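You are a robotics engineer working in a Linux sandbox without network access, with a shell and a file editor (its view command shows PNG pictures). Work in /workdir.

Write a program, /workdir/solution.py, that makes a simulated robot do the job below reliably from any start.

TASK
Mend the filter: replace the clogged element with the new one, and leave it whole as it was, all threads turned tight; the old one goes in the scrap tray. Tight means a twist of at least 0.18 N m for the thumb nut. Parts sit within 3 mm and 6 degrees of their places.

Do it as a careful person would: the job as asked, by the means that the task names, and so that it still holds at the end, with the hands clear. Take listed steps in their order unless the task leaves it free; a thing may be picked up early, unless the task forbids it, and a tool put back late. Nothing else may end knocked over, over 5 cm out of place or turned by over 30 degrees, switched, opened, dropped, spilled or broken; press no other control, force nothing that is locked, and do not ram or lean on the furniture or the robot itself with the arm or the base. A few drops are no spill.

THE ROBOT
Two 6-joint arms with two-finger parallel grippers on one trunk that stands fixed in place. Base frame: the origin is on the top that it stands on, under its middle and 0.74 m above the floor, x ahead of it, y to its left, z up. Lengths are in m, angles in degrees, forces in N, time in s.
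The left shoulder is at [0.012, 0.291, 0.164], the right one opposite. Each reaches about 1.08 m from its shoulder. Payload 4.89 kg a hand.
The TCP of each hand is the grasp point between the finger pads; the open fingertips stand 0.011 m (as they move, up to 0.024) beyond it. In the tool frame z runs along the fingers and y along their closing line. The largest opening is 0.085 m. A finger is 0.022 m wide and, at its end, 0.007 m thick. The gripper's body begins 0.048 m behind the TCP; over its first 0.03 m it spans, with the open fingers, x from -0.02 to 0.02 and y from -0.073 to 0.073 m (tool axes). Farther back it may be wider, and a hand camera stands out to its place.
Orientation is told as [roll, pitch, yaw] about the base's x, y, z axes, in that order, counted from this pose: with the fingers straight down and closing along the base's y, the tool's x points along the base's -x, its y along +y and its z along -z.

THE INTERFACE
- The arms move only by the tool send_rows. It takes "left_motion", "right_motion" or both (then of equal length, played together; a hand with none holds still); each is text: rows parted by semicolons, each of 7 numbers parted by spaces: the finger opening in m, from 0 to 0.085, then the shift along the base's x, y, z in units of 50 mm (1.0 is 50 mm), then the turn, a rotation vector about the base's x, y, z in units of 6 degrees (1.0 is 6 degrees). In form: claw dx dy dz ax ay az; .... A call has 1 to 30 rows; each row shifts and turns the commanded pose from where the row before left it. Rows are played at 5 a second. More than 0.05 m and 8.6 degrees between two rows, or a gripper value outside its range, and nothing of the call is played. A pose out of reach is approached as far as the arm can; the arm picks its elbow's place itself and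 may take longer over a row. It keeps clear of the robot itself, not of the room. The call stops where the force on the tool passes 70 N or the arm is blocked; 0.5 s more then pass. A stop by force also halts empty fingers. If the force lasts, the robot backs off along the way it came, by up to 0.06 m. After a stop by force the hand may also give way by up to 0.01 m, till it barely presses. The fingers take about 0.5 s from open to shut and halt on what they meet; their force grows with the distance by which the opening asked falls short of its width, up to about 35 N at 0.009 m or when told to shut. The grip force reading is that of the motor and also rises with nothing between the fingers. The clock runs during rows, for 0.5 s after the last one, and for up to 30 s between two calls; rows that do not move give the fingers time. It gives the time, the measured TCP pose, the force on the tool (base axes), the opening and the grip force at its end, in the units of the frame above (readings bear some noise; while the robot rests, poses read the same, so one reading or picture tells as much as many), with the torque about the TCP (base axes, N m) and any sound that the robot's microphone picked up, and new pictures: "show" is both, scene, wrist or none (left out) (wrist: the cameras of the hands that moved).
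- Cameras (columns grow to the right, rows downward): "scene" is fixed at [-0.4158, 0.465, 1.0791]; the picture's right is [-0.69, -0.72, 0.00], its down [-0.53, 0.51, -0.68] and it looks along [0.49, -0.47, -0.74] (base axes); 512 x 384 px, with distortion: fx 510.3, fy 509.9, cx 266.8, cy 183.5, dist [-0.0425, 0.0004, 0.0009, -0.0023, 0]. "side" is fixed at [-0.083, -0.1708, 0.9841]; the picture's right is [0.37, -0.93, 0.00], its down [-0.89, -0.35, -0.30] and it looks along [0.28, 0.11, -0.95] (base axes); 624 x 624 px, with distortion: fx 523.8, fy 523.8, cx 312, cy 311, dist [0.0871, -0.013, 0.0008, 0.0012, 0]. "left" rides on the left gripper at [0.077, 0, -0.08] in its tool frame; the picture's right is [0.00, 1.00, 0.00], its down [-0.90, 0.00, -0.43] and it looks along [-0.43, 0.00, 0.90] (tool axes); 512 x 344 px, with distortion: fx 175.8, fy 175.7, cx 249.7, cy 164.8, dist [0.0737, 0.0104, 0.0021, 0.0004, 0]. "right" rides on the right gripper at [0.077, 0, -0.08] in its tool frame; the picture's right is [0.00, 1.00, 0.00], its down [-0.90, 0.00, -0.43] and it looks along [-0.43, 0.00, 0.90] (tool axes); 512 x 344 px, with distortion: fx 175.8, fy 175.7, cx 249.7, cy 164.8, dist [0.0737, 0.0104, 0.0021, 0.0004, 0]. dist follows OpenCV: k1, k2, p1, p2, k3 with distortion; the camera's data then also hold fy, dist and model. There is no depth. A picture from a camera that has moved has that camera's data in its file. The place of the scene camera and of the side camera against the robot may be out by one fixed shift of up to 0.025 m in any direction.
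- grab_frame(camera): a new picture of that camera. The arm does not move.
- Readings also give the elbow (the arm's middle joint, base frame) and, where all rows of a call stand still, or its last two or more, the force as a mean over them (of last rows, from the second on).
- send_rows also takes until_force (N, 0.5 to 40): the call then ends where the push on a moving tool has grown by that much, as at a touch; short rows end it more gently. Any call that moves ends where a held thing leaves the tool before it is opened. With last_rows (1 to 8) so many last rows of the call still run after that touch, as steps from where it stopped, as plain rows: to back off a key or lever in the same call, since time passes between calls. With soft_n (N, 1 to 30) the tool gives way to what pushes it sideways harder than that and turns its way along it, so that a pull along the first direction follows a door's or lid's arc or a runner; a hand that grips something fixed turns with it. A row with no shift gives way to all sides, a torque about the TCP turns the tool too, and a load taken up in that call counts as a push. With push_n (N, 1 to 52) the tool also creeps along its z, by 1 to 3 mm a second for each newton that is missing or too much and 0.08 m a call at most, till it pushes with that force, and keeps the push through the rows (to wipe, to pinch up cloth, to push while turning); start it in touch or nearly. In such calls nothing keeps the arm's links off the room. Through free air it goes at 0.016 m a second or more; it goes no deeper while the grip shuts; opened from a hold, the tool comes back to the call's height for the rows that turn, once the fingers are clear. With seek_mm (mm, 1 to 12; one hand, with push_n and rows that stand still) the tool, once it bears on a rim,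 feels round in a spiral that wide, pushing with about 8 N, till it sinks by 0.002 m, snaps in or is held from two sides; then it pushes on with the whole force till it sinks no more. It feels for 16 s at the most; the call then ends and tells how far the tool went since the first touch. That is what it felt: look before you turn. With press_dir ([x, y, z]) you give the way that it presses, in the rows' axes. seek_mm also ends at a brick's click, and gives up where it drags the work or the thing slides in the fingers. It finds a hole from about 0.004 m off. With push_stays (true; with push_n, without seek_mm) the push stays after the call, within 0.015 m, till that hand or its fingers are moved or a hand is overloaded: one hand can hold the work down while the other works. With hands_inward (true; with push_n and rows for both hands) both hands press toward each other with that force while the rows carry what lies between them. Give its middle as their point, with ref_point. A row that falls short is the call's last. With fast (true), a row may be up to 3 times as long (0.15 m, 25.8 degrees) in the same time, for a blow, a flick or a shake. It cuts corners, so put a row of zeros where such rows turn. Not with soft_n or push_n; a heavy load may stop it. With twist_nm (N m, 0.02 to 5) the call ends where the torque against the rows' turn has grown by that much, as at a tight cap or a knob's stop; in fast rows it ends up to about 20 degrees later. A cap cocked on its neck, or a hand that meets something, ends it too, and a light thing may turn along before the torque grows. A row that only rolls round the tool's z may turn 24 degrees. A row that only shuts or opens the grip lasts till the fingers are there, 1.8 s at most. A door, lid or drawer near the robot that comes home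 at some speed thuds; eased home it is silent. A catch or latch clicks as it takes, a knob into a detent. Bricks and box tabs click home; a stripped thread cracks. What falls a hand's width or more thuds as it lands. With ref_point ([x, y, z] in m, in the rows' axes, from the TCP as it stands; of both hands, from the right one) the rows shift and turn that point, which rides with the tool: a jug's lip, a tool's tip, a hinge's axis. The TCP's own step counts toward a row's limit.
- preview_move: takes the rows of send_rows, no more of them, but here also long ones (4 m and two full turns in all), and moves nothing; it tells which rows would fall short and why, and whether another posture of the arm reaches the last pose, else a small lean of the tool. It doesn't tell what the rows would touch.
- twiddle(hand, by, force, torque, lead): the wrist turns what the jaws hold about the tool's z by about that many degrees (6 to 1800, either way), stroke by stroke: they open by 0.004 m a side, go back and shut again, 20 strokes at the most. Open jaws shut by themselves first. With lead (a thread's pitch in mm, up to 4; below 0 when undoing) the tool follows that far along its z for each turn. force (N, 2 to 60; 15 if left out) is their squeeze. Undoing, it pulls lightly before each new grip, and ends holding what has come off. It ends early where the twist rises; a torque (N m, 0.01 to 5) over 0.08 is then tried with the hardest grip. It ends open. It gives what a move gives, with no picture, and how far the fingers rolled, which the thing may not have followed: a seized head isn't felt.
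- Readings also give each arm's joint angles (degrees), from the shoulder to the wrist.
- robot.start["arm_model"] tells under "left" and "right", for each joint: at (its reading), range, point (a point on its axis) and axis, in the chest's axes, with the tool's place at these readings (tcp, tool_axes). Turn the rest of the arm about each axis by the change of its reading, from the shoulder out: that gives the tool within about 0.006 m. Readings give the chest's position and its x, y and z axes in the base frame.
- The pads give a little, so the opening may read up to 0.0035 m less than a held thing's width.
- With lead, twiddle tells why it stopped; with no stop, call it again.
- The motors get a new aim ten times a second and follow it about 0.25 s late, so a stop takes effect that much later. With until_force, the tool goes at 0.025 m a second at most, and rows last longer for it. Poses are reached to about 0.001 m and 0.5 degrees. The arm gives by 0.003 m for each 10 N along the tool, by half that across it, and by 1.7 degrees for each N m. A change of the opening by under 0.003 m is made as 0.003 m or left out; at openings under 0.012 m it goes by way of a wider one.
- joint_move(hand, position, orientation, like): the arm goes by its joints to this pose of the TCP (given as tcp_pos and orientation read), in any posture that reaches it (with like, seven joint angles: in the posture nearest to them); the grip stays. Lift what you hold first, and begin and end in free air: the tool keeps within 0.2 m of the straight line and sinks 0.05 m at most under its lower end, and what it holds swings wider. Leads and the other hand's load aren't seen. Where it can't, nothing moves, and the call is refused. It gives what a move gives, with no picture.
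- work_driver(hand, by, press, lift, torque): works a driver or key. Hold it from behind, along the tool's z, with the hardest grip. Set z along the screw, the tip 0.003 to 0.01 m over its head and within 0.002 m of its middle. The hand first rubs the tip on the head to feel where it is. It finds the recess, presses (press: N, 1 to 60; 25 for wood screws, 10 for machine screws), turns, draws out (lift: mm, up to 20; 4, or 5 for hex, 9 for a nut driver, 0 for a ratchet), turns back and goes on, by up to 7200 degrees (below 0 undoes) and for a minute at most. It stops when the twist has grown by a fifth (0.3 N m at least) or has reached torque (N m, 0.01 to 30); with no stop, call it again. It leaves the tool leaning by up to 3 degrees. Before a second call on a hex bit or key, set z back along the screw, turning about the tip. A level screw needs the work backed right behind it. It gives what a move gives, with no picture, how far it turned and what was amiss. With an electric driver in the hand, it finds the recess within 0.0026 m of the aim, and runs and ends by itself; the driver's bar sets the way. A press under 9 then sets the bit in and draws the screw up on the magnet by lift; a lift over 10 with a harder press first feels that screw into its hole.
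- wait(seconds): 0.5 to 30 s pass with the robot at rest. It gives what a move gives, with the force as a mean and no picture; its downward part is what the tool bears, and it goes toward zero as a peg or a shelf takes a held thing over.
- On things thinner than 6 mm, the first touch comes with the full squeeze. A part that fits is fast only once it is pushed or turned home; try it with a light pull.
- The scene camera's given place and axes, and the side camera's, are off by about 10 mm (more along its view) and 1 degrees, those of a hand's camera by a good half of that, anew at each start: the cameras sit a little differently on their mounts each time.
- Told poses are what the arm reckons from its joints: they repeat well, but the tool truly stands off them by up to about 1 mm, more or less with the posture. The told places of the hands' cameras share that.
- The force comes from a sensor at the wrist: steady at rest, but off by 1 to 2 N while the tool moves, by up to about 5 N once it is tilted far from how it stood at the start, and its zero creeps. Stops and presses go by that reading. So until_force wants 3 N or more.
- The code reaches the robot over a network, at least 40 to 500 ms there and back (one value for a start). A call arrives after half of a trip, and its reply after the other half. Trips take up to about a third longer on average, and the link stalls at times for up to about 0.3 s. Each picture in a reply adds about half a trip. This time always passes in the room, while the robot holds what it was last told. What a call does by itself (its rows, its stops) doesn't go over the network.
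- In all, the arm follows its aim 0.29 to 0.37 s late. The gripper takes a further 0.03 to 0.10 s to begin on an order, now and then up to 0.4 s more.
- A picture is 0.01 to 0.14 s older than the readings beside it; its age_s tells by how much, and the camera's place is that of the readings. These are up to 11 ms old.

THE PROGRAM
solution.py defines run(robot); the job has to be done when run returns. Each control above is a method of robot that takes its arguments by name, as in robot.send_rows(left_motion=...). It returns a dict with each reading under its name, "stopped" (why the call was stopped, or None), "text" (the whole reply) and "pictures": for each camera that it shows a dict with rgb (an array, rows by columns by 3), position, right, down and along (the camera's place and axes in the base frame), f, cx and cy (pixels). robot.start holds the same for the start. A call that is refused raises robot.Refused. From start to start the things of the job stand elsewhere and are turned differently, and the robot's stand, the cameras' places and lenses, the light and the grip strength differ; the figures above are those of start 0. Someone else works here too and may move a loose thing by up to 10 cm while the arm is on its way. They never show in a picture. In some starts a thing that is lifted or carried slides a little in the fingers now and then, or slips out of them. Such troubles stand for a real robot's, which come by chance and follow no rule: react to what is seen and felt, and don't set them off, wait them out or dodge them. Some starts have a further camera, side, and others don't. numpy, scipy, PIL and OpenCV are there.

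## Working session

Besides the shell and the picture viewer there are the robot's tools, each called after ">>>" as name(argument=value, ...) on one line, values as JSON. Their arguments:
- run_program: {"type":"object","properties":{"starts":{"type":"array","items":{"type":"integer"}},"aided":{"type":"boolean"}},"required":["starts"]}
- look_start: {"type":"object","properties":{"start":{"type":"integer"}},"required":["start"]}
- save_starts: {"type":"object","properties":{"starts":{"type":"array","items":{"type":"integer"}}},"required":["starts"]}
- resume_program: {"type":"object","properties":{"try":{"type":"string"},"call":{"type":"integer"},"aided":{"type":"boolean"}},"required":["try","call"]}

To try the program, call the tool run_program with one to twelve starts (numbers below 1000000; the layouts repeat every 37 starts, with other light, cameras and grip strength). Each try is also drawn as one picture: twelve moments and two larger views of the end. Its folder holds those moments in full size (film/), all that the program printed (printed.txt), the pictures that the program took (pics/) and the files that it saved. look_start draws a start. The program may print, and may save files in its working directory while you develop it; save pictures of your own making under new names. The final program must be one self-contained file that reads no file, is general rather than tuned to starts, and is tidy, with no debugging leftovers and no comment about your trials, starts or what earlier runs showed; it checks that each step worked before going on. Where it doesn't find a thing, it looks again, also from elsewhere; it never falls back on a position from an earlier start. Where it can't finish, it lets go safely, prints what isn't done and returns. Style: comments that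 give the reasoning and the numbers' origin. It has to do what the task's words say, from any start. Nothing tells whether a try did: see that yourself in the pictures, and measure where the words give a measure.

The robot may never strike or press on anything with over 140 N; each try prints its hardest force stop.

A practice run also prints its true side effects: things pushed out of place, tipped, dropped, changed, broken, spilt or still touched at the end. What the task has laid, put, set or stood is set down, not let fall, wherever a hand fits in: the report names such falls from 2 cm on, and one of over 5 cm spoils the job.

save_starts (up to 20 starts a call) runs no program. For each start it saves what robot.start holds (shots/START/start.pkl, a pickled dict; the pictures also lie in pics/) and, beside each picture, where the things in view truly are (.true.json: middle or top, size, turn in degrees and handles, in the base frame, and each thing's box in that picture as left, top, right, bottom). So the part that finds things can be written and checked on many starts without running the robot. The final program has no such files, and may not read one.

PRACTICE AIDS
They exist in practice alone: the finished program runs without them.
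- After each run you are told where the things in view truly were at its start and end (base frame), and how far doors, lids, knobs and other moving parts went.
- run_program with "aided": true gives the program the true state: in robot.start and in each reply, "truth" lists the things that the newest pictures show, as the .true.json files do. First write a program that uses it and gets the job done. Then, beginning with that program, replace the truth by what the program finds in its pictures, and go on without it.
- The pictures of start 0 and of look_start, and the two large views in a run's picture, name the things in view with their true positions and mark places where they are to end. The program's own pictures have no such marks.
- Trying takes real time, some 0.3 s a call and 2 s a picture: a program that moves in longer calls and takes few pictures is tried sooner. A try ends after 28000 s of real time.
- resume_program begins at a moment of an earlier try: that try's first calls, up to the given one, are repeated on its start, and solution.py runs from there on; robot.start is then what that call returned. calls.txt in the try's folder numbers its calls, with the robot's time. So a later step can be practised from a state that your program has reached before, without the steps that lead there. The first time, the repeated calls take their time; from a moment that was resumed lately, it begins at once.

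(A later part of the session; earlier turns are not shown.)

```bash
cd /workdir; cat src/a_geom.py
```

```text
import contextlib
import itertools
from dataclasses import dataclass

import cv2
import numpy as np
from scipy import ndimage, optimize
from scipy.spatial.transform import Rotation

# ---------------------------------------------------------------------------------------------
# Sizes. Metres, degrees and newtons in the base frame; the bench top is z = 0.
# A pose is [x, y, z, roll, pitch, yaw] of the TCP; a positive pitch raises the hand's camera.
# A lie is [x, y, z] of a part's middle and then its axis, from its foot to its top.
# ---------------------------------------------------------------------------------------------


@dataclass(frozen=True)
class Part:
    """A round part that sits on the filter's stud."""
    name: str
    radius: float   # outer radius
    height: float
    home: float     # height of its top when it sits in its place on the filter
    width: float    # diameter where the fingers take it
    bite: float     # how far below its top the fingertips reach
    side: float = 90    # the tilt at which it lies on its side
    reversible: bool = False    # whether its two ends are alike


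# The stack from the top down. The bites give the pads a hold without touching the part below.
NUT = Part('thumb nut', 0.015, 0.015, 0.1112, 0.030, 0.012)
BOWL = Part('bowl', 0.0265, 0.0645, 0.0965, 0.053, 0.024)
SEAT = Part('spring seat', 0.015, 0.012, 0.092, 0.019, 0.008, side=120)
OLD = Part('clogged element', 0.020, 0.048, 0.080, 0.040, 0.022, reversible=True)
NEW = Part('new element', 0.020, 0.048, 0.080, 0.040, 0.022, reversible=True)
STACK = (NUT, BOWL, SEAT, OLD)
TIGHT = 0.18        # N m, as the task asks of the nut

# The leaflet stands against a wall, which is either ahead of the robot or close behind its elbows.
WALL_AHEAD, WALL_BEHIND = 0.47, -0.265      # their x, less 0.015 for a switch on the wall
BENCH_EDGE = -0.08  # x of the edge behind the robot
STUD_TOP = 0.108
HOUSING_RADIUS, HOUSING_TOP = 0.031, 0.036
PLATE = np.array([0.04, 0.06])          # half sizes of the filter's blue base plate
PLATE_TOP, BOLT_TOP, PIPE_TOP = 0.006, 0.012, 0.025
TRAY = np.array([0.065, 0.05])          # half sizes of the scrap tray, over its walls
TRAY_RIM, TRAY_FLOOR, TRAY_WALL = 0.026, 0.004, 0.006
# The leaflet is an A3 card leaning on a strut. Its frame lies at the middle of its lower edge.
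CARD_HALF, CARD_LEAN, CARD_TOP, CARD_BACK = 0.21, 0.145, 0.265, 0.193

# The arm's lengths, from robot.start["arm_model"].
SHOULDER = np.array([0.06, 0.42, 0.164])
UPPER_ARM, FOREARM, WRIST_ASIDE, WRIST_AHEAD, WRIST_UP = 0.425, 0.392, 0.134, 0.1, 0.242
FOLDED = 0.16       # the elbow's stop keeps the wrist at least this far from the shoulder
ROLL_LIMIT = 170    # the last joint ends at 175 degrees
PITCHES = -35, 50   # between these the camera and the wrist stay off the bench
UP = np.array([0.0, 0.0, 1.0])

AMPLE = 0.025       # a clearance beyond which more is not worth a detour
CARRY = 0.015       # the clearance at which a part is carried over the bench and past things
SCANT = 0.003       # the least clearance at which a move is still made
FINGER_ROOM = 0.018     # how much wider than a part the fingers open to come down round it
UPRIGHT = 0.985     # the cosine of 10 degrees, to which the cameras tell a part's axis
SKEW = 0.4          # the sine of the angle by which the pads can square a part up as they shut


def pose_at(xy, z, yaw, pitch=0.0):
    return np.array([xy[0], xy[1], z, 0.0, pitch, yaw])


def tool_axes(poses):
    """The tool's axes, as columns, at one pose or at many."""
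    turn = Rotation.from_euler('xyz', np.asarray(poses)[..., 3:], degrees=True)
    return turn.as_matrix() * [-1, 1, -1]


def unit(vectors):
    return vectors / (np.linalg.norm(vectors, axis=-1, keepdims=True) + 1e-12)


def heading(degrees):
    return np.array([np.cos(np.radians(degrees)), np.sin(np.radians(degrees))])


def ring(radius, count=24):
    return radius * heading(np.arange(count) * 360 / count).T


def circle(middle, axis, radius):
    return middle + ring(radius, 12) @ np.linalg.svd([axis])[2][1:]


def raised(xy, z):
    return np.concatenate([xy, np.broadcast_to(z, np.shape(xy)[:-1])[..., None]], -1)


def into(points, frame):
    """The xy of points in the frame (x, y, turn) of a thing that stands on the bench."""
    c, s = heading(frame[2])
    return (points[..., :2] - frame[:2]) @ np.array([[c, -s], [s, c]])


def out_of(points, frame):
    c, s = heading(frame[2])
    return np.asarray(points) @ np.array([[c, s], [-s, c]]) + frame[:2]


def tip_reach(opening):
    """How far the fingertips stand beyond the TCP: their linkage swings forward as it shuts."""
    return np.interp(opening, [0, 0.018, 0.03, 0.04, 0.053, 0.07, 0.085],
                     [0.0244, 0.0244, 0.0237, 0.0226, 0.0205, 0.0165, 0.011])


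def tip_drop(opening, pitch):
    """How far below the TCP the lowest corner of a finger, 0.022 wide, is."""
    return heading(abs(pitch)) @ [tip_reach(opening), 0.011]


def lifted(pose, rise):
    return pose + [0, 0, rise, 0, 0, 0]


def grip_height(part, top):
    """The TCP's height for holding a part whose top lies at the given height."""
    return top - part.bite + tip_reach(part.width)


def standing(part, xy, top=None):
    """The lie of an upright part: on the bench, unless the height of its top is given."""
    return np.r_[xy, (top or part.height) - part.height / 2, UP]


def top_of(part, lie):
    return lie[2] + part.height / 2


def rest_height(part, axes):
    """How high the middle of a part is above what it rests on, with its axis so tilted."""
    up = axes[..., 2]
    across = np.sqrt(np.maximum(1 - up ** 2, 0))
    rims = [(part.radius, 0), (part.width / 2, part.height)]
    return np.max([r * across + (part.height / 2 - level) * up for r, level in rims], 0)


@dataclass
class Load:
    """A part in the fingers."""
    part: Part
    width: float        # between the pads
    lie: np.ndarray     # in the tool's frame

    @classmethod
    def by_top(cls, part):
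        depth = tip_reach(part.width) - part.bite + part.height / 2
        return cls(part, part.width, np.array([0, 0, depth, 0, 0, -1.0]))

    def way_up(self):
        """How to set it down as upright as the wrist allows: (pitch, the tilt left, next hold).

        The next hold is the pitch and the change of yaw with which to take it again, or None.
        """
        x, y, z = self.lie[3:]
        if abs(y) > SKEW:   # held askew or by its ends, it can only be moved
            return 0, 100, (-20, -90 * np.sign(y))
        wanted = np.degrees(np.arctan2(x, -z))
        pitch = np.clip(5 * round(wanted / 5), *PITCHES)
        if abs(wanted - pitch) < 26:    # every part falls back on its foot from over 30 degrees
            return pitch, abs(wanted - pitch), None
        if abs(wanted - pitch) > 70:    # it would topple and tumble on, so it is laid on its side
            pitch = np.clip(5 * round((wanted - np.sign(wanted) * self.part.side) / 5), *PITCHES)
        return pitch, abs(wanted - pitch), (-20 if wanted > pitch else 35, 0)


def holds(part, lie, floor):
    """Ways to take a part however it lies, as (pose, load, cost). The fingers close level.

    The cost is mainly the tilt that would be left on setting the part down.
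    """
    along = np.degrees(np.arctan2(lie[4], lie[3]))
    axes = [lie[3:], -lie[3:]] if part.reversible and abs(lie[5]) < 0.9 else [lie[3:]]
    turns, pitches, shifts = range(-450, 451, 15), (-35, -20, 0, 20, 35), (0, -0.007, 0.007)
    for axis, turn, pitch, aside in itertools.product(axes, turns, pitches, shifts):
        pose = pose_at([0, 0], 0, along + turn, pitch)
        tool = tool_axes(pose)
        skew = min(abs(tool[:, 1] @ axis), 1)
        width = 2 * part.radius * np.sqrt(1 - skew ** 2) + part.height * skew
        if width + FINGER_ROOM > 0.085:
            continue
        point = lie[:3]
        if skew < SKEW:     # a hold near the end that is to be uppermost keeps the hand off the bench
            point = point + axis * np.sign(axis[2] + 0.7) * max(part.height / 2 - 0.014, 0)
        # The point comes 8 mm in from the fingertips; the pads are wide enough to be set aside.
        pose[:3] = point + tool @ [aside, 0, 0.008 - tip_reach(width)]
        pose[2] = max(pose[2], floor + 0.002 + tip_drop(width, pitch))
        load = Load(part, width, np.r_[(lie[:3] - pose[:3]) @ tool, axis @ tool])
        _, tilt, next_hold = load.way_up()
        awkward = abs(pitch) / 10 + 1000 * abs(aside) + 100 * min(skew, 1 - skew)
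        yield pose, load, max(tilt, 10) + 40 * bool(next_hold) + awkward


# ---------------------------------------------------------------------------------------------
# Keeping clear. The robot minds only its own links, so the arm is modelled as a set of balls
# and everything round it by its distance function.
# ---------------------------------------------------------------------------------------------


def rod_distance(points, a, b):
    along = np.sum((points - a) * (b - a), -1) / np.sum((b - a) ** 2, -1)
    return np.linalg.norm(points - a - np.clip(along, 0, 1)[..., None] * (b - a), axis=-1)


def block_distance(*excess):
    """Distance from a block, given how far the points lie outside it along each of its axes."""
    excess = np.stack(excess)
    return np.linalg.norm(np.maximum(excess, 0), axis=0) + np.minimum(excess.max(0), 0)


def post_distance(points, xy, radius, top):
    return block_distance(np.linalg.norm(points[..., :2] - xy, axis=-1) - radius,
                          points[..., 2] - top)


def part_distance(points, part, lie):
    along = (points - lie[:3]) @ lie[3:]
    across = np.linalg.norm(points - lie[:3] - along[..., None] * lie[3:], axis=-1)
    return block_distance(across - part.radius, np.abs(along) - part.height / 2)


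def box_distance(points, frame, half, top):
    flat = np.abs(into(points, frame)) - half
    return block_distance(flat[..., 0], flat[..., 1], points[..., 2] - top)


def card_distance(points, frame):
    """Distance from the leaflet, taken as a solid wedge from its face back to its strut."""
    back, along = np.moveaxis(into(points, frame), -1, 0)
    section, ridge = np.stack([back, points[..., 2]], -1), np.array([CARD_LEAN, CARD_TOP])
    skin = np.minimum(rod_distance(section, np.zeros(2), ridge),
                      rod_distance(section, np.array([CARD_BACK, 0]), ridge))
    inside = points[..., 2] < np.interp(back, [0, CARD_LEAN, CARD_BACK], [0, CARD_TOP, 0])
    return block_distance(np.where(inside, -skin, skin), np.abs(along) - CARD_HALF)


def mast_distance(points):
    """Distance from the robot's own camera mast: its foot, its bracket and its leaning pole."""
    foot = post_distance(points, np.zeros(2), 0.053, 0.09)
    bracket = box_distance(points, np.array([-0.03, 0, 0]), [0.096, 0.021], 0.102) - 0.005
    pole = rod_distance(points, np.array([0.01, 0, 0.1]), np.array([-0.1, 0, 0.75])) - 0.022
    return np.minimum(np.minimum(foot, bracket), pole)


def arm_rods(side, poses):
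    """The arm's links as rods (end, end, radius), and how well each pose lies within reach."""
    camera, _, fingers = np.moveaxis(tool_axes(poses), -1, 0)
    wrist = poses[:, :3] - WRIST_UP * fingers
    shoulder = np.tile(SHOULDER * [1, side, 1], (len(poses), 1))
    dx, dy = (wrist - shoulder)[:, :2].T
    swing = np.arctan2(dy, dx) + side * np.arcsin(np.minimum(WRIST_ASIDE / np.hypot(dx, dy), 1))
    ahead = np.c_[np.cos(swing), np.sin(swing), 0 * swing]
    inward = side * np.cross(ahead, UP)
    link = unit(side * np.cross(inward, fingers))
    cuff = wrist - WRIST_AHEAD * link - WRIST_ASIDE * inward
    far, high = np.sum((cuff - shoulder) * ahead, 1), (cuff - shoulder)[:, 2]
    span = np.hypot(far, high)
    bend = (UPPER_ARM ** 2 + span ** 2 - FOREARM ** 2) / (2 * UPPER_ARM * span)
    lean = np.arctan2(far, high) - np.arccos(np.clip(bend, -1, 1))
    elbow = shoulder + UPPER_ARM * (np.sin(lean)[:, None] * ahead + np.cos(lean)[:, None] * UP)
    rods = [(shoulder - 0.16 * UP, shoulder + 0.02 * UP, 0.065),
            (shoulder + 0.04 * inward, shoulder + 0.155 * inward, 0.06),
            (shoulder + 0.138 * inward, elbow + 0.138 * inward, 0.052),
            (elbow + 0.02 * inward, elbow + 0.15 * inward, 0.058),
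            (elbow, cuff, 0.043),
            (cuff - 0.013 * inward, cuff + WRIST_ASIDE * inward, 0.042),
            (cuff + WRIST_ASIDE * inward, wrist + 0.01 * link, 0.042),
            (wrist - 0.02 * fingers, wrist + 0.15 * fingers, 0.044)]
    roll = np.arctan2(np.sum(np.cross(link, camera) * fingers, 1), -np.sum(link * camera, 1))
    roll = np.degrees(roll)
    roll += 360 * np.round((poses[:, 5] - np.degrees(swing) - roll) / 360)
    return rods, (span > FOLDED) & (span < UPPER_ARM + FOREARM - 0.02) & (np.abs(roll) < ROLL_LIMIT)


def finger_balls(opening):
    """Rows [x, y, z, radius] in the tool's frame: for the two fingers, and for their links."""
    tip, half = tip_reach(opening), opening / 2
    finger = [[x, half + r - 0.001, tip - back, r] for x in (-0.007, 0, 0.007)
              for back, r in ((0.004, 0.005), (0.013, 0.005), (0.022, 0.006), (0.032, 0.007))]
    links = [[0, half + 0.011, tip - 0.045, 0.014], [0, half + 0.02, tip - 0.055, 0.015],
             [0, 0.6 * half + 0.031, -0.058, 0.02], [0, 0.3 * half + 0.04, -0.08, 0.022]]
    return [balls + [[x, -y, z, r] for x, y, z, r in balls] for balls in (finger, links)]


def hand_balls(opening, load):
    """The balls of the whole hand, and how many of them, counted from the first, work low down."""
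    low, links = finger_balls(opening)
    if load:
        part, middle, axis = load.part, load.lie[:3], load.lie[3:]
        levels = np.linspace(-1, 1, 5) * (part.height / 2 - 0.004)
        low += [[*point, 0.004] for level in levels
                for point in circle(middle + level * axis, axis, part.radius - 0.004)]
    camera = [[0.082, 0, -0.09, 0.032], [0.05, 0, -0.125, 0.025]]
    return np.array(low + links + camera), len(low)


def arm_balls(poses, balls, rods):
    """The middles, pose by pose, and the radii of a hand's balls and of balls along some rods."""
    hand = poses[:, None, :3] + np.einsum('nij,bj->nbi', tool_axes(poses), balls[:, :3])
    links = [np.linspace(a, b, 9, axis=1) for a, b, _ in rods]
    radii = np.r_[balls[:, 3], np.repeat([radius for _, _, radius in rods], 9)]
    return np.concatenate([hand] + links, 1), radii


def own_clearance(side, poses, rods, other):
    """The room before the robot stops a hand: 3 cm short of either arm, as if it were wide open."""
    balls = hand_balls(0.085, None)[0]
    balls[-2:, 3] -= 0.015      # it lets the camera come nearer
    points, radii = arm_balls(poses, balls, rods[5:])
    gaps = [rod_distance(points, a[:, None], b[:, None]) - radius
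            for a, b, radius in rods[:3] + arm_rods(-side, other[None])[0]]
    gaps.append(np.linalg.norm(points - other[:3] - 0.05 * UP, axis=-1) - 0.09)     # the other hand
    return (np.min(gaps, 0) - radii).min(1) - 0.03


class Bench:
    """What stands on the bench, as far as it is known."""

    def __init__(self):
        self.card = self.tray = self.plate = None   # frames (x, y, turn)
        self.lies = {}                              # of the parts that are not in a hand

    @property
    def stud(self):
        return self.plate[:2]

    def on_stud(self, lie):
        return np.linalg.norm(lie[:2] - self.stud) < 0.008 and lie[5] > 0.9

    def in_tray(self, points, inset=0.0):
        return (np.abs(into(points, self.tray)) < TRAY - TRAY_WALL - inset).all(-1)

    def floor(self, part, xy):
        """The height of what this part would rest on at these places."""
        off = np.linalg.norm(xy - self.stud, axis=-1)
        tops = [TRAY_FLOOR * self.in_tray(xy), HOUSING_TOP * (off < HOUSING_RADIUS),
                PLATE_TOP * (np.abs(into(xy, self.plate)) < PLATE).all(-1)]
        tops += [other.home * (off < other.radius) for other, lie in self.lies.items()
                 if self.on_stud(lie)]
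        return np.where(off < 0.005, part.home - part.height, np.max(tops, 0))

    def distance(self, points, ignore=()):
        """From the nearest thing; `ignore` may name parts, 'tray' and 'filter' (with its parts)."""
        x = points[..., 0]
        gaps = [mast_distance(points), WALL_AHEAD - x if self.card[0] > 0 else x - WALL_BEHIND,
                card_distance(points, self.card) - 0.004]   # its place is less sure
        if 'tray' not in ignore:
            hollow = box_distance(points, self.tray, TRAY - TRAY_WALL, 1)
            gaps.append(np.maximum(box_distance(points, self.tray, TRAY, TRAY_RIM), -hollow))
        if 'filter' not in ignore:
            gaps += [box_distance(points, self.plate, PLATE + 0.002, BOLT_TOP),
                     box_distance(points, self.plate, [0.01, PLATE[1] + 0.002], PIPE_TOP),
                     post_distance(points, self.stud, HOUSING_RADIUS, HOUSING_TOP),
                     post_distance(points, self.stud, 0.004, STUD_TOP)]
        gaps += [part_distance(points, part, lie) for part, lie in self.lies.items()
                 if part not in ignore and not ('filter' in ignore and self.on_stud(lie))]
        return np.min(gaps, 0)

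    def clearance(self, side, poses, opening, other, load=None, ignore=()):
        """The room round one arm at each pose, the other arm being at the pose `other`.

        With 'bench' in `ignore` the fingers and their load may go down to the bench.
        """
        poses = np.atleast_2d(poses)
        rods, within = arm_rods(side, poses)
        balls, low = hand_balls(opening, load)
        points, radii = arm_balls(poses, balls, rods[1:])
        gaps = self.distance(points, ignore)
        first = low if 'bench' in ignore else 0
        gaps[:, first:] = np.minimum(gaps[:, first:], points[:, first:, 2])
        room = np.minimum((gaps - radii).min(1), own_clearance(side, poses, rods, other))
        return np.where(within, room, -1.0)


def between(*poses, step=0.012, turn=8):
    """Poses close together along the straight legs through the given ones."""
    legs = [np.array(poses[:1])]
    for a, b in zip(poses, poses[1:]):
        count = max(np.linalg.norm(b[:3] - a[:3]) / step, np.abs(b[3:] - a[3:]).max() / turn)
        legs.append(np.linspace(a, b, int(count) + 2)[1:])
    return np.concatenate(legs)


def bends(path):
    """The poses of a path at which it does not just go straight on."""
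    path = np.array(path)
    path = path[np.r_[True, np.abs(np.diff(path, axis=0)).max(1) > 1e-6]]
    steps = np.diff(path, axis=0)
    turning = np.abs(np.diff(steps, axis=0)).max(1) > 1e-6
    return [path[0], *path[1:-1][turning], path[-1]]
```

```bash
cd /workdir; cat src/b_see.py
```

```text
# ---------------------------------------------------------------------------------------------
# Seeing. Only the hands' cameras are used: the fixed ones are often hidden behind the arms.
# ---------------------------------------------------------------------------------------------

CELL = 0.004    # the grid on which things are first searched for
GRID = np.moveaxis(np.mgrid[-0.24:0.52:CELL, -0.44:0.44:CELL], 0, -1)


def ramp(values, low, high):
    return np.clip((values - low) / (high - low), 0, 1)


class Camera:
    """What is learnt about one hand's camera."""

    def __init__(self):
        self.mount = np.zeros(6)    # its true seat: shift and turn (radians) in its own axes
        self.grey = None            # the colour that it gives the grey bench


class View:
    """One picture, with maps of how yellow, red, blue and light each pixel is."""

    def __init__(self, camera, picture):
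        self.camera, self.picture = camera, picture
        self.position = np.array(picture['position'])
        self.axes = np.array([picture['right'], picture['down'], picture['along']])
        self.rgb = cv2.GaussianBlur(picture['rgb'].astype(np.float32), (0, 0), 0.6)
        if camera.grey is None:
            camera.grey = self.bench_colour()
        self.rgb *= 100 / camera.grey.astype(np.float32)
        r, g, b = np.moveaxis(self.rgb, -1, 0)
        top = self.rgb.max(-1) + 12     # the 12 keeps the grain of dark pixels from counting
        self.yellow = (np.minimum(r, g) - b) / top
        self.red = (r - np.maximum(g, b)) / top
        self.blue = (b - r) / top
        self.light = (r + g) / 200
        self.shades = np.dstack([np.log(self.light + 0.1), 2 * self.yellow, 2 * self.red])
        self.clear = np.ones(self.light.shape, np.uint8)    # 0 where the fingers are in the way
        self.changed = 1                                    # see compare()

    def bench_colour(self):
        """Much of what lies between the arms is bench, which is bluer than leaflet and floor."""
        points = raised(np.moveaxis(np.mgrid[-0.03:0.2:CELL, -0.3:0.3:CELL], 0, -1), 0)
        colours = self.sample(self.rgb, points).reshape(-1, 3)
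        colours = colours[colours[:, 1] > 0.6 * np.nanmedian(colours[:, 1])]
        order = np.argsort(colours[:, 2] / (colours[:, 0] + 1))
        return np.median(colours[order[int(0.5 * len(order)):int(0.8 * len(order))]], 0)

    def project(self, points, mount=None):
        """Pixels of points in the base frame; far off the picture for those not in front."""
        mount = self.camera.mount if mount is None else mount
        local = (points - self.position) @ self.axes.T - mount[:3]
        local = local @ Rotation.from_rotvec(mount[3:]).as_matrix()
        x, y = np.moveaxis(local[..., :2] / np.maximum(local[..., 2:], 1e-3), -1, 0)
        k1, k2, p1, p2, k3 = self.picture['dist']
        r2 = np.minimum(x * x + y * y, 4)
        radial = 1 + r2 * (k1 + r2 * (k2 + r2 * k3))
        u = x * radial + 2 * p1 * x * y + p2 * (r2 + 2 * x * x)
        v = y * radial + 2 * p2 * x * y + p1 * (r2 + 2 * y * y)
        pixels = np.stack([u * self.picture['f'] + self.picture['cx'],
                           v * self.picture['fy'] + self.picture['cy']], -1)
        return np.where((local[..., 2:] > 0.01) & (r2[..., None] < 4), pixels, -1000)

    def sample(self, image, points):
        """A map's values at a table of points; NaN outside the picture."""
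        pixels = self.project(points).astype(np.float32)
        return cv2.remap(image.astype(np.float32), pixels, None, cv2.INTER_LINEAR,
                         borderValue=[np.nan] * 3)

    def compare(self, earlier):
        """Map what has changed since an earlier picture from the same pose, give or take 2 pixels."""
        before = earlier.shades + np.median(self.shades - earlier.shades, (0, 1))   # the exposure
        low, high = cv2.erode(before, np.ones((5, 5))), cv2.dilate(before, np.ones((5, 5)))
        excess = np.abs(self.shades - np.clip(self.shades, low, high)).sum(-1)
        # Grain comes to about 0.01, and the grey nut on the grey bench to about 0.3.
        self.changed = cv2.dilate(np.uint8(cv2.blur(excess, (5, 5)) > 0.1), np.ones((13, 13)))

    def blank(self, mask, points):
        """Zero what lies within the outline of these points."""
        pixels = self.project(points)
        if pixels.min() > -1000:
            cv2.fillConvexPoly(mask, cv2.convexHull(pixels.round().astype(np.int32)), 0)

    def beside(self, card, parts=()):
        """A map that is 0 on the fingers, on the given (part, lie)s and on the leaflet.

        The leaflet's drawings look just like the real things.
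        """
        mask = self.clear.copy()
        face = card_points(card, *np.mgrid[0:1:15j, -1:1:20j])
        for i, j in np.ndindex(14, 19):
            self.blank(mask, face[i:i + 2, j:j + 2].reshape(-1, 3))
        for part, lie in parts:
            ends = lie[:3] + np.outer([-1, 1], lie[3:]) * (part.height / 2 + 0.002)
            self.blank(mask, np.vstack([circle(end, lie[3:], part.radius + 0.003) for end in ends]))
        return mask


def card_points(frame, up, along):
    """Points of the leaflet's face; `up` runs from 0 to 1 and `along` from -1 to 1."""
    return raised(out_of(np.stack([up * CARD_LEAN, along * CARD_HALF], -1), frame), up * CARD_TOP)


def outline(half, count=8):
    """Points round a rectangle."""
    corners = np.array([[1, 1], [-1, 1], [-1, -1], [1, -1], [1, 1]]) * half
    return np.concatenate([np.linspace(a, b, count, False) for a, b in zip(corners, corners[1:])])


def search(views, marks, turns=(0,), allowed=True):
    """The frame (x, y, turn) at which a pattern fits the views best, and its mean score.

    marks(view) lists the pattern as (map, height, points, weight): the map should be 1 at these
    points where the weight is positive and 0 where it is negative. A thing fits in all views
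    only at its true place and height, which is what tells it from look-alikes.
    """
    pad, (rows, columns) = 70, GRID.shape[:2]
    total = np.zeros((len(turns), rows, columns), np.float32)
    for view in views:
        score = np.zeros_like(total)
        for image, z, points, weight in marks(view):
            layer = np.pad(np.nan_to_num(view.sample(image, raised(GRID, z))), pad)
            layer *= weight / len(points)
            for k, turn in enumerate(turns):
                for i, j in np.rint(out_of(points, [0, 0, turn]) / CELL).astype(int) + pad:
                    score[k] += layer[i:i + rows, j:j + columns]
        total += np.maximum(score, 0) / len(views)
    total = ndimage.gaussian_filter(total, (0, 0.7, 0.7)) * allowed
    k, i, j = np.unravel_index(total.argmax(), total.shape)
    # The middle of the peak is finer than the grid.
    peak = np.maximum(total[k] - 0.85 * total[k, i, j] + 1e-9, 0)
    peak *= np.linalg.norm(GRID - GRID[i, j], axis=-1) < 0.03
    return np.r_[np.tensordot(peak, GRID) / peak.sum(), turns[k]], total[k, i, j]


def find_card(views):
    """The leaflet: cream just inside its lower and side edges, and not just outside."""
    def marks(view):
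        cream = ramp(view.yellow, 0.02, 0.07) * ramp(view.light, 0.6, 1.2)
        foot = np.linspace([0, -CARD_HALF], [0, CARD_HALF], 16)
        found = [(cream, 0.012, foot + [0.006, 0], 0.5), (cream, 0, foot - [0.01, 0], -0.5)]
        for up in np.linspace(0.1, 0.7, 5):
            for inset, weight in ((0.008, 0.1), (-0.008, -0.1)):
                edges = [[up * CARD_LEAN, way * (CARD_HALF - inset)] for way in (-1, 1)]
                found.append((cream, up * CARD_TOP, edges, weight))
        return found
    # It stands behind the work or behind the robot, and faces the work.
    turns = np.r_[-24:25:2, 156:205:2]
    facing = np.moveaxis((GRID - [0.05, 0]) @ heading(turns), -1, 0) > 0
    return search(views, marks, turns, facing)


def find_filter(views, card):
    """The filter: a blue plate under a dark nut, with the bowl's amber top round the nut."""
    def marks(view):
        blue = ramp(view.blue, 0.1, 0.22) * view.beside(card)
        amber = ramp(view.yellow, 0.1, 0.3) * view.beside(card)
        return [(blue, 0.004, outline(PLATE - 0.006), 0.8), (blue, 0, outline(PLATE + 0.01), -0.8),
                (amber, BOWL.home, ring(0.022), 0.6), (amber, NUT.home, ring(0.007), -0.6),
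                (amber, BOWL.home, ring(0.036), -0.3)]
    return search(views, marks, np.arange(-90, 90, 10))


def find_tray(views, card, allowed=True):
    """The tray: red along its rim and on its floor, and not round it."""
    def marks(view):
        red = ramp(view.red, 0.25, 0.4) * view.beside(card)
        return [(red, TRAY_RIM, outline(TRAY - 0.005), 0.7), (red, TRAY_FLOOR, ring(0.035), 0.3),
                (red, TRAY_RIM, outline(TRAY + 0.007), -0.7)]
    return search(views, marks, np.arange(-90, 90, 5), allowed)


def find_element(views, card):
    """The new element: from foot to top a purer yellow than any brass."""
    def marks(view):
        yellow = ramp(view.yellow, 0.3, 0.42) * view.beside(card)
        return [(yellow, NEW.height, ring(0.014), 0.7), (yellow, 0.01, ring(0.01), 0.3),
                (yellow, NEW.height / 2, ring(0.05), -1)]
    return search(views, marks)


# The circular edges that a part shows from above: (radius, depth below its top, weight).
ELEMENT_RIMS = [(0.02, 0, 2), (0.008, 0, 1)]
RIMS = {NUT: [(0.0143, 0, 2), (0.0034, 0, 1), (0.0143, NUT.height, 1)],
        BOWL: [(0.026, 0, 1), (0.0135, 0, 1), (0.0038, 0, 0.5)],
        SEAT: [(0.015, 0.009, 1), (0.0095, 0, 1), (0.0035, 0, 0.5)],
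        OLD: ELEMENT_RIMS, NEW: ELEMENT_RIMS}
FILTER_RIMS = RIMS[NUT] + [(0.026, NUT.home - BOWL.home, 1)]


def find_rims(view, rims, top, near, reach):
    """The middle of a set of level circles, within `reach` of `near`, and how well they fit.

    The picture is laid flat at each circle's height; edges count by running along the circle.
    The fit is about 1 for clean edges all round and about 0 for bench.
    """
    cell = 0.0005 if reach < 0.04 else 0.001
    span = int((max(radius for radius, _, _ in rims) + 0.003) / cell)
    half = int(reach / cell) + span
    offsets = np.moveaxis(np.mgrid[-half:half + 1, -half:half + 1], 0, -1) * cell
    local = offsets[half - span:half + span + 1, half - span:half + span + 1] @ [1, 1j]
    pixel = np.linalg.norm(view.position - raised(near, top)) / view.picture['f']
    score = 0
    for radius, depth, weight in rims:
        flat = view.sample(view.shades, raised(near + offsets, top - depth))
        flat = cv2.GaussianBlur(flat, (0, 0), max(0.6, 0.4 * pixel / cell))
        dx, dy = np.nan_to_num(np.gradient(flat, cell / pixel, axis=(0, 1)))
        # Squaring doubles the angles, so that an edge counts whichever side is the lighter.
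        edge = ((dx + 1j * dy) ** 2).sum(-1)
        edge /= (np.abs(edge) + 0.04 ** 2) ** 0.75 * 0.4
        band = np.exp(-((np.abs(local) - radius) / max(cell, 0.7 * pixel)) ** 2)
        if depth and radius == rims[0][0]:      # of a foot only the camera's side shows
            band *= (local / ((view.position[:2] - near) @ [1, 1j] + 1e-9)).real > 0
        kernel = band * np.exp(2j * np.angle(local)) * weight / band.sum()
        score = (score + cv2.filter2D(edge.real, -1, kernel.real)
                 + cv2.filter2D(edge.imag, -1, kernel.imag))
    score = score / sum(weight for _, _, weight in rims) * (np.linalg.norm(offsets, axis=-1) < reach)
    best = np.unravel_index(score.argmax(), score.shape)
    peak = np.maximum(score - 0.7 * score[best] + 1e-9, 0)
    peak *= np.linalg.norm(offsets - offsets[best], axis=-1) < 0.003
    return near + np.tensordot(peak, offsets) / peak.sum(), score[best]


def calibrate(sightings, guess):
    """Fit the camera's seat to pictures of the nut's top, and return that point's xy.

    Each sighting is (view, xy as found). The camera's error turns with the hand while the point
    stays, so sightings from different sides and heights tell the two apart.
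    """
    camera = sightings[0][0].camera
    seen = [view.project(raised(xy, NUT.home)) for view, xy in sightings]
    spread = np.r_[0.005, 0.005, 0.008, np.radians([0.6] * 3)]  # what the mount may be off by

    def misfit(unknown):
        top, mount = raised(unknown[6:], NUT.home), unknown[:6] * spread
        pixels = [view.project(top, mount) for view, _ in sightings]
        return np.r_[(np.array(pixels) - seen).ravel() / 0.3, 0.5 * unknown[:6]]

    fit = optimize.least_squares(misfit, np.r_[np.zeros(6), guess], loss='soft_l1',
                                 x_scale=[1] * 6 + [0.005] * 2)
    camera.mount = fit.x[:6] * spread
    dbg('  misfit', round(0.3 * np.abs(fit.fun[:-6]).max(), 2))
    return fit.x[6:]


def bare_bench(views):
    """The cells of the grid round which some view shows nothing but grey bench."""
    bare = np.zeros(GRID.shape[:2], bool)
    disc = np.linalg.norm(np.mgrid[-8:9, -8:9], axis=0) <= 8
    for view in views:
        tint = cv2.blur(view.blue, (3, 3))
        grey = (np.abs(tint) < 0.08) & (view.light > 0.35)
        seen = np.nan_to_num(view.sample(grey, raised(GRID, 0)))
        bare |= cv2.filter2D(seen, -1, disc / disc.sum()) > 0.97
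    return bare


# A part as it shows from any side: its widest drum (radius, from, to, counted from its foot), and
# circles (radius, level, the end from which it shows). The bowl's cap shows through its wall.
ELEMENT_SHAPE = (0.02, 0, 0.048), [(0.008, 0, -1), (0.008, 0.048, 1)]
SHAPES = {NUT: ((0.0147, 0.004, 0.015), [(0.009, 0, -1), (0.0034, 0, -1), (0.0034, 0.015, 1)]),
          BOWL: ((0.0262, 0, 0.064), [(0.0135, 0.064, 0), (0.0038, 0.064, 0)]),
          SEAT: ((0.015, 0, 0.0025), [(0.0035, 0, -1), (0.0095, 0.012, 1), (0.0035, 0.012, 1)]),
          OLD: ELEMENT_SHAPE, NEW: ELEMENT_SHAPE}
# Likenesses between what each part reaches when partly hidden and what the filter's fittings reach.
SURE = {NUT: 0.53, BOWL: 0.42, SEAT: 0.65, OLD: 0.4, NEW: 0.65}


def colour_of(part, view):
    """A map of how well each pixel's colour suits a part."""
    if part is NUT:     # black, but it shines: only darker than the bench round it; a brass hub
        bench = cv2.medianBlur(np.uint8(np.clip(80 * view.light, 1, 255)), 61) / 80
        black = ramp(-view.light / bench, -0.95, -0.6) * ramp(-np.abs(view.blue), -0.22, -0.12)
        return np.maximum(black, ramp(view.yellow, 0.15, 0.3))
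    if part is OLD:     # brown to black
        return np.maximum(ramp(-view.light, -0.35, -0.2), ramp(view.yellow, 0.04, 0.1))
    return ramp(view.yellow, 0.05, 0.2) if part is BOWL else ramp(view.yellow, 0.15, 0.3)


class Likeness:
    """Tells how well a view shows a part at given lies: about 0 for bench and 1 at best."""

    def __init__(self, view, part, mask):
        self.view, self.part = view, part
        blur = 0.14 / view.position[2]      # 0.8 mm on the bench, which smooths knurls and pleats
        dy, dx = np.gradient(cv2.GaussianBlur(view.shades, (0, 0), blur), axis=(0, 1))
        edge = ((dx + 1j * dy) ** 2).sum(-1)
        # Faint edges count as well, down to the picture's grain.
        edge /= ndimage.maximum_filter(np.abs(edge), 5) + (0.04 / (1 + blur)) ** 2
        maps = np.dstack([edge.real, edge.imag, colour_of(part, view)]) * mask[..., None]
        self.maps = cv2.GaussianBlur(np.dstack([maps, mask > 0]).astype(np.float32), (0, 0), 0.8)
        self.light = view.light * (mask > 0)

    def at(self, pixels, maps=None):
        x, y = pixels.real.astype(np.float32), pixels.imag.astype(np.float32)
        return cv2.remap(self.maps if maps is None else maps, x, y, cv2.INTER_LINEAR)

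    def curves(self, lies):
        """The part's edges as rows of complex pixels, each with a weight; its outline first."""
        (radius, low, high), circles = SHAPES[self.part]
        middle, axis = lies[:, None, :3], lies[:, None, 3:]
        above = np.sum((self.view.position - middle) * axis, -1, keepdims=True)
        aside = self.view.position - middle - above * axis
        u, v = unit(aside), np.cross(axis, unit(aside))

        def arc(r, level, about, half, count):
            angles = about + half * np.linspace(-1, 1, count)[:, None]
            points = r * (np.cos(angles) * u + np.sin(angles) * v)
            return self.view.project(points + middle + (level - self.part.height / 2) * axis) @ [1, 1j]

        # Of the drum's wall the camera sees this far round, to either side.
        wall = np.arccos(radius / np.maximum(np.linalg.norm(aside, axis=-1, keepdims=True), radius))
        near, far = np.where(above > 0, high, low), np.where(above > 0, low, high)
        back, front = arc(radius, near, np.pi, np.pi - wall, 13), arc(radius, far, 0, wall, 9)
        outline = np.hstack([back, np.linspace(back[:, -1], front[:, 0], 6, axis=1)[:, 1:-1],
                             front, np.linspace(front[:, -1], back[:, 0], 6, axis=1)[:, 1:]])
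        return [(outline, 1), (arc(radius, near, 0, wall, 9), 0.5)] + [
            (arc(r, level, 0, np.pi, 13), above[:, 0] * end >= 0) for r, level, end in circles]

    def __call__(self, lies):
        curves = self.curves(lies)
        points = np.hstack([(curve[:, 1:] + curve[:, :-1]) / 2 for curve, _ in curves])
        steps = np.hstack([np.diff(curve) * weight for curve, weight in curves]) + 1e-9
        normal, share = 1j * steps / np.abs(steps), np.abs(steps)
        share /= share.sum(1, keepdims=True)
        found = self.at(points)
        along = ((found[..., 0] + 1j * found[..., 1]) * normal.conj() ** 2).real
        edges, shown = np.sum(along * share, 1), np.sum(found[..., 3] * share, 1)
        # Edges that all run one way belong to something straight.
        edges -= 0.5 * np.abs(np.sum((along - edges[:, None]) * share * normal ** 2, 1))
        # The colour has to be there 2.5 pixels inside the outline, and not as far outside.
        points, normal, share = (a[:, :curves[0][0].shape[1] - 1] for a in (points, normal, share))
        middle = points.mean(1, keepdims=True)
        out = 2.5 * normal * np.sign(((points - middle) * normal.conj()).real)
        colour = (self.at(points - out) + self.at((points + middle) / 2)) / 2 - self.at(points + out)
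        fit = edges + 0.4 * np.sum(colour[..., 2] * share, 1) / share.sum(1)
        if self.part is NUT:    # in some lights little shows of it but its black hole
            for hole, shows in curves[-2:]:
                middle = hole[:, 1:].mean(1, keepdims=True)
                light = self.at(np.hstack([middle, 2 * hole - middle]), self.light) + 0.01
                fit += 0.25 * shows[:, 0] * ramp(light[:, 1:].min(1) / light[:, 0], 1, 2)
        return fit / np.maximum(shown, 0.67)    # a third of it may be hidden


def resting_lies(part, cells, bench):
    """The lies in which a part can come to rest at these places: on either end or on its side."""
    tilt = np.radians(part.side)
    turns = np.arange(0, 360, 20)
    axes = np.r_[[UP, -UP], raised(np.sin(tilt) * heading(turns).T, np.cos(tilt))]
    cells, axes = np.repeat(cells, len(axes), 0), np.tile(axes, (len(cells), 1))
    return np.c_[cells, bench.floor(part, cells) + rest_height(part, axes), axes]


def best_lie(likenesses, lies, bench):
    """The lie, at or near one of the given ones, that fits the likenesses best, and that fit."""
    part = likenesses[0].part

    def fit(lies):
        batches = np.array_split(lies, len(lies) // 5000 + 1)
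        fits = np.mean([np.concatenate([like(b) for b in batches]) for like in likenesses], 0)
        # The brass bolts and pipes on the filter's plate pass for small parts all too easily.
        return fits - 0.15 * (bench.floor(part, lies[:, :2]) == PLATE_TOP)

    # The best few of each tilt are shaken, ever more gently, into whatever fits better.
    fits = fit(lies)
    lies = np.concatenate([lies[np.argsort(-np.where(lies[:, 5] == up, fits, -9))[:8]]
                           for up in np.unique(lies[:, 5])])
    random = np.random.default_rng(0)
    for size in np.geomspace(1, 0.1, 20):
        tries = random.normal(0, size, (len(lies), 60, 6)) * [0.003, 0.003, 0.003, 0.15, 0.15, 0.15]
        tries[:, 0] = 0
        tries += lies[:, None]
        tries[..., 3:] = unit(tries[..., 3:])
        least = bench.floor(part, tries[..., :2]) + rest_height(part, tries[..., 3:])
        # One view cannot tell the height.
        tries[..., 2] = least if len(likenesses) == 1 else np.maximum(tries[..., 2], least - 0.003)
        fits = fit(tries.reshape(-1, 6)).reshape(len(lies), -1)
        lies, fits = tries[np.arange(len(lies)), fits.argmax(1)], fits.max(1)
    return lies[fits.argmax()], fits.max()


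def find_part(view, part, bench, but_not=()):
    """Where on the whole bench one view shows a part best, and that fit."""
    mask = view.beside(bench.card, [item for item in bench.lies.items() if item[0] is not part])
    colour = ndimage.maximum_filter(colour_of(part, view) * mask, 9)
    cells = GRID[view.sample(colour, raised(GRID, part.height / 2)) > 0.15]
    cells = cells[bench.distance(raised(cells, 0.012), [part, 'tray', 'filter']) > 0.008]
    cells = np.r_[cells[cells[:, 0] > BENCH_EDGE], [bench.stud]]
    feet = SHOULDER[:2] * [[1, 1], [1, -1]]
    for xy, radius in [(foot, 0.08) for foot in feet] + [(xy, 0.02) for xy in but_not]:
        cells = cells[np.linalg.norm(cells - xy, axis=1) > radius]
    if not len(cells):
        return None, 0
    # What has looked like this from the start is hardly a part that has gone astray since.
    likeness = Likeness(view, part, mask * (0.6 + 0.4 * view.changed))
    return best_lie([likeness], resting_lies(part, cells, bench), bench)


def find_near(views, part, xy, bench):
    """How a part lies within 0.03 of a place, going by close views from several sides; the fit."""
    cells = np.mgrid[-0.03:0.031:0.003, -0.03:0.031:0.003].reshape(2, -1).T
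    lies = resting_lies(part, xy + cells[np.linalg.norm(cells, axis=1) < 0.031], bench)
    if np.linalg.norm(xy - bench.stud) < 0.03:      # it may have caught on its way down the stud
        caught = [standing(part, bench.stud, part.home + up) for up in np.arange(0, 0.03, 0.002)]
        lies = np.r_[lies, caught]
    others = [(other, lie) for other, lie in bench.lies.items() if not bench.on_stud(lie)]
    likenesses = [Likeness(view, part, view.beside(bench.card, others)) for view in views]
    lie, fit = best_lie(likenesses, lies, bench)
    if part.reversible and lie[5] < 0:
        lie[3:] *= -1
    return lie, fit
```

```bash
cd /workdir; ls runs | tail -8; cat runs/039*/printed.txt; cat runs/038*/printed.txt; cat stats.sh rs.sh
```

```text
037_start164
037_start166
037_start167
037_start168
038_start5
038_start8
039_start5
039_start8
before -90.0
turn -3 idle 0.08 -90 0.14@-91 0.15@-92 0.15@-94 0.17@-97 0.19@-99 0.20@-101 0.27@-104 0.17@-106 0.30@-109 0.38@-111 0.45@-113 0.46@-116 0.50@-118 0.49@-120 0.42@-121 released -121.0
turn -3 idle 0.08 -121 0.16@-121 0.13@-121 0.35@-121 0.50@-122 0.51@-122 0.44@-123 0.42@-123 0.36@-123 0.27@-123 0.24@-123 released -123.0
turn 4 idle -0.12 -123 -0.23@-123 -0.12@-123 -0.19@-123 -0.40@-123 -0.44@-120 -0.40@-116 -0.30@-112 -0.29@-109 -0.24@-104 -0.18@-100 -0.15@-96 -0.14@-92 -0.11@-88 -0.09@-84 -0.05@-80 -0.05@-76 0.02@-72 -0.02@-68 -0.02@-64 -0.03@-60 -0.03@-56 -0.04@-52 -0.01@-48 -0.02@-44 -0.03@-40 released -39.0
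turn -4 idle -0.01 -40 0.04@-44 0.04@-47 0.02@-51 0.02@-55 0.03@-59 0.03@-63 0.02@-68 0.04@-72 0.05@-75 0.06@-79 0.11@-83 0.13@-87 0.13@-91 0.18@-95 0.20@-99 0.24@-103 0.28@-106 0.21@-107 0.18@-107 0.05@-107 0.30@-107 0.36@-110 0.41@-113 0.39@-116 0.52@-119 0.54@-122 0.44@-123 0.38@-123 0.30@-123 0.23@-123 released -123.0
turn 3 idle 0.0 -123 -0.22@-123 -0.15@-123 -0.12@-123 -0.19@-123 -0.30@-123 -0.43@-122 -0.47@-119 -0.42@-116 released -116.0
before -90.0
turn -3 idle 0.01 -90 0.14@-93 0.19@-96 0.20@-98 0.24@-101 0.27@-104 0.34@-107 0.32@-109 0.29@-110 0.25@-110 0.20@-110 0.09@-110 0.25@-110 0.37@-111 0.40@-113 0.43@-115 released -116.0
turn -3 idle 0.05 -116 0.24@-116 0.20@-116 0.10@-116 0.26@-116 0.40@-116 0.44@-118 0.53@-120 0.53@-122 0.46@-123 0.43@-123 released -123.0
turn 4 idle 0.1 -123 -0.27@-123 -0.45@-123 -0.35@-119 -0.41@-115 -0.33@-111 -0.30@-107 -0.21@-103 -0.17@-99 -0.16@-95 -0.13@-91 -0.09@-87 -0.08@-83 -0.06@-79 -0.06@-74 -0.04@-70 -0.03@-66 -0.04@-62 -0.03@-58 -0.02@-54 -0.03@-50 -0.03@-46 -0.04@-42 -0.02@-38 -0.03@-34 -0.03@-30 released -30.0
turn -4 idle 0.01 -30 0.03@-34 0.03@-37 0.03@-42 0.03@-45 0.03@-49 0.03@-54 0.03@-57 0.03@-61 0.03@-66 0.03@-70 0.04@-73 0.07@-78 0.08@-82 0.10@-85 0.12@-89 0.15@-93 0.17@-97 0.23@-101 0.28@-105 0.31@-109 0.26@-109 0.22@-109 0.08@-109 0.28@-109 0.40@-112 0.46@-114 0.41@-118 0.56@-121 0.45@-121 0.41@-122 released -122.0
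turn 3 idle -0.06 -122 -0.18@-122 -0.32@-122 -0.49@-121 -0.46@-118 -0.31@-115 -0.36@-113 -0.31@-110 -0.28@-107 released -107.0
undo torque [-0.09, -0.08, -0.07, -0.09, -0.06, -0.06, -0.05, -0.05, -0.03, -0.03, -0.03, -0.03, -0.02, -0.03, -0.03]
Done: the filter is whole, its nut is tight and the old element is in the tray.
undo torque [-0.4, -0.26, -0.32, -0.29, -0.21, -0.24, -0.18, -0.2, -0.16, -0.16, -0.13, -0.14, -0.15, -0.14, -0.15]
undo torque [-0.09, 0.0, -0.05, -0.05, -0.04, -0.04, -0.03, 0.0, 0.02, 0.05, -0.01, 0.01, 0.01, -0.01, -0.01]
Done: the filter is whole, its nut is tight and the old element is in the tray.
undo torque [-0.13, -0.16, -0.07, -0.16, -0.17, -0.14, -0.12, -0.13, -0.09, -0.02, -0.07, 0.0, -0.04, -0.03, -0.04]
#!/bin/bash
L=$(ls /workdir/runs/$1*/log.txt)
echo -n "survey min fits: "; grep -h "^survey" $L | sed 's/.*\[//; s/\]//' | awk '{for(i=1;i<=4;i++) if(!m[i]||$i<m[i]) m[i]=$i} END{print m[1],m[2],m[3],m[4],NR}'
echo -n "tighten: "; grep -h "^tighten" $L | awk '{printf "%s/%s ",$2,$3} END{print ""}'
echo -n "leant/short: "; grep -l "leant\|out of reach" $L | tr '\n' ' '; echo
echo -n "sought: "; grep -h "^sought" $L | wc -l
grep -H "^wiggled\|^tray True\|^review" $L | sed 's/.*start//; s/.log.txt//' | cut -c1-110
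echo -n "least travel room: "; grep -h "^  travel" $L | awk '{print $5}' | sort -n | head -6 | tr '\n' ' '; echo
#!/bin/bash
# recovery summary: only the tail of failed runs
for d in /workdir/runs/$1*; do if ! grep -q "^Done" $d/printed.txt; then echo "== $(basename $d)"; grep -h "^FAULT\|^MISHAP\|^examine\|^search\|^set right\|^review\|^wiggled\|^tray True\|^stand" $d/log.txt | uniq | tail -${2:-12} | cut -c1-130; fi; done
```

```bash
cd /workdir; grep -B14 "^tighten" runs/038_start8/log.txt | cut -c1-200; echo; ./stats.sh 037; grep -h "^tighten" runs/03[3467]*/log.txt | tr '\n' ';'
```

```text
    r 581.0 [145.1, 90.0, 124.1] [0.3, -0.1, 68.3] err [-0.1, 0.1, 1.0] F [0.9, -0.4, 2.5] Tz 0.01 op 0.0293 {'twist_nm': 0.12}
    r 582.2 [145.1, 90.1, 123.1] [0.3, -0.1, 68.2] err [-0.1, 0.2, -0.0] F [0.3, -0.2, -0.1] Tz -0.02 op 0.0402 
    r 584.2 [145.2, 89.9, 124.0] [0.1, 0.0, 212.3] err [0.0, -0.1, 0.4] F [0.6, -0.3, -0.5] Tz -0.03 op 0.0402 
    r 585.5 [145.4, 90.1, 124.1] [0.1, 0.0, 212.4] err [0.2, 0.2, 0.3] F [0.5, 0.3, -0.3] Tz 0.0 op 0.0293 
    r 587.5 [145.1, 89.7, 123.7] [0.1, 0.0, 68.1] err [-0.1, -0.3, 1.0] F [0.5, -1.6, 2.9] Tz 0.0 op 0.0293 {'twist_nm': 0.12}
    r 588.7 [145.1, 89.7, 122.5] [0.1, 0.0, 68.0] err [-0.1, -0.3, -0.2] F [0.0, -0.3, -0.1] Tz -0.02 op 0.0406 
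    r 590.7 [145.2, 90.0, 122.5] [0.3, -0.1, 212.2] err [0.0, 0.1, -0.7] F [0.6, -0.1, -0.2] Tz -0.02 op 0.0406 
    r 592.0 [145.2, 90.1, 122.8] [0.2, -0.1, 212.2] err [0.0, 0.1, -0.1] F [0.5, 0.4, 0.3] Tz -0.02 op 0.0296 
    r 593.7 [145.3, 90.0, 122.6] [0.2, -0.1, 126.4] err [0.1, 0.1, 0.2] F [0.0, -1.1, 0.4] Tz -0.28 op 0.0289 {'twist_nm': 0.12} stopped in row 6 (right hand): the torque grew by the amount asked; the
    r 594.9 [145.3, 90.0, 122.6] [0.2, -0.1, 128.5] err [0.0, 0.0, 0.0] F [0.5, -0.3, 0.1] Tz -0.03 op 0.0402 
    r 596.5 [145.2, 89.9, 123.5] [0.0, 0.0, 214.0] err [-0.0, -0.1, 0.6] F [0.3, -0.3, -0.4] Tz -0.02 op 0.0402 
    r 597.7 [145.2, 89.9, 123.7] [0.0, 0.0, 214.0] err [-0.0, -0.0, 0.6] F [0.0, -2.3, 2.3] Tz -0.02 op 0.0293 
    r 598.8 [145.2, 89.9, 123.7] [0.1, 0.0, 209.6] err [-0.0, -0.0, 0.6] F [0.8, 0.4, 1.2] Tz 0.35 op 0.0293 
    r 599.8 [145.2, 90.0, 123.7] [0.1, 0.0, 206.6] err [-0.0, 0.1, 0.6] F [0.7, -0.7, 3.2] Tz 0.4 op 0.0293 
tighten 6 0.42 -0.02

survey min fits: 0.33 0.25 0.6 0.46 12
tighten: 12/0.46 33/0.51 24/0.44 33/0.41 36/0.34 21/0.44 33/0.42 30/0.44 36/0.38 21/0.42 30/0.42 30/0.41 
leant/short: 
sought: 5
154:review bowl [12.4, -116.4] [132.9, -34.8] 0.31
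154:review bowl [12.4, -116.4] [133.2, -35.6] 0.31
154:review bowl [12.4, -116.4] [133.4, -34.2] 0.3
154:review bowl [12.4, -116.4] [133.2, -35.0] 0.31
162:review new element [41.6, 119.8] [40.9, 110.2] 0.59
least travel room: 10.6 10.6 10.6 10.8 10.9 10.9 
tighten 27 0.42 -0.05;tighten 27 0.45 -0.04;tighten 36 0.27 0.11;tighten 21 0.47 0.07;tighten 21 0.42 -0.04;tighten 36 0.28 0.01;tighten 36 0.36 0.02;tighten 33 0.42 0.02;tighten 36 0.39 -0.03;tighten 24 0.47 -0.02;tighten 12 0.42 -0.07;tighten 36 0.36 -0.04;tighten 21 0.41 -0.02;tighten 36 0.3 -0.01;tighten 30 0.43 -0.06;tighten 36 0.51 0.04;tighten 36 0.35 0.0;tighten 27 0.45 -0.05;tighten 33 0.44 0.0;tighten 30 0.42 0.0;tighten 36 0.33 0.01;tighten 24 0.41 0.02;tighten 36 0.48 0.05;tighten 36 0.36 -0.02;tighten 12 0.46 -0.07;tighten 33 0.51 0.06;tighten 24 0.44 0.0;tighten 33 0.41 0.0;tighten 36 0.34 0.0;tighten 21 0.44 -0.02;tighten 33 0.42 0.02;tighten 30 0.44 0.0;tighten 36 0.38 0.06;tighten 21 0.42 0.05;tighten 30 0.42 -0.04;tighten 30 0.41 0.0;
```

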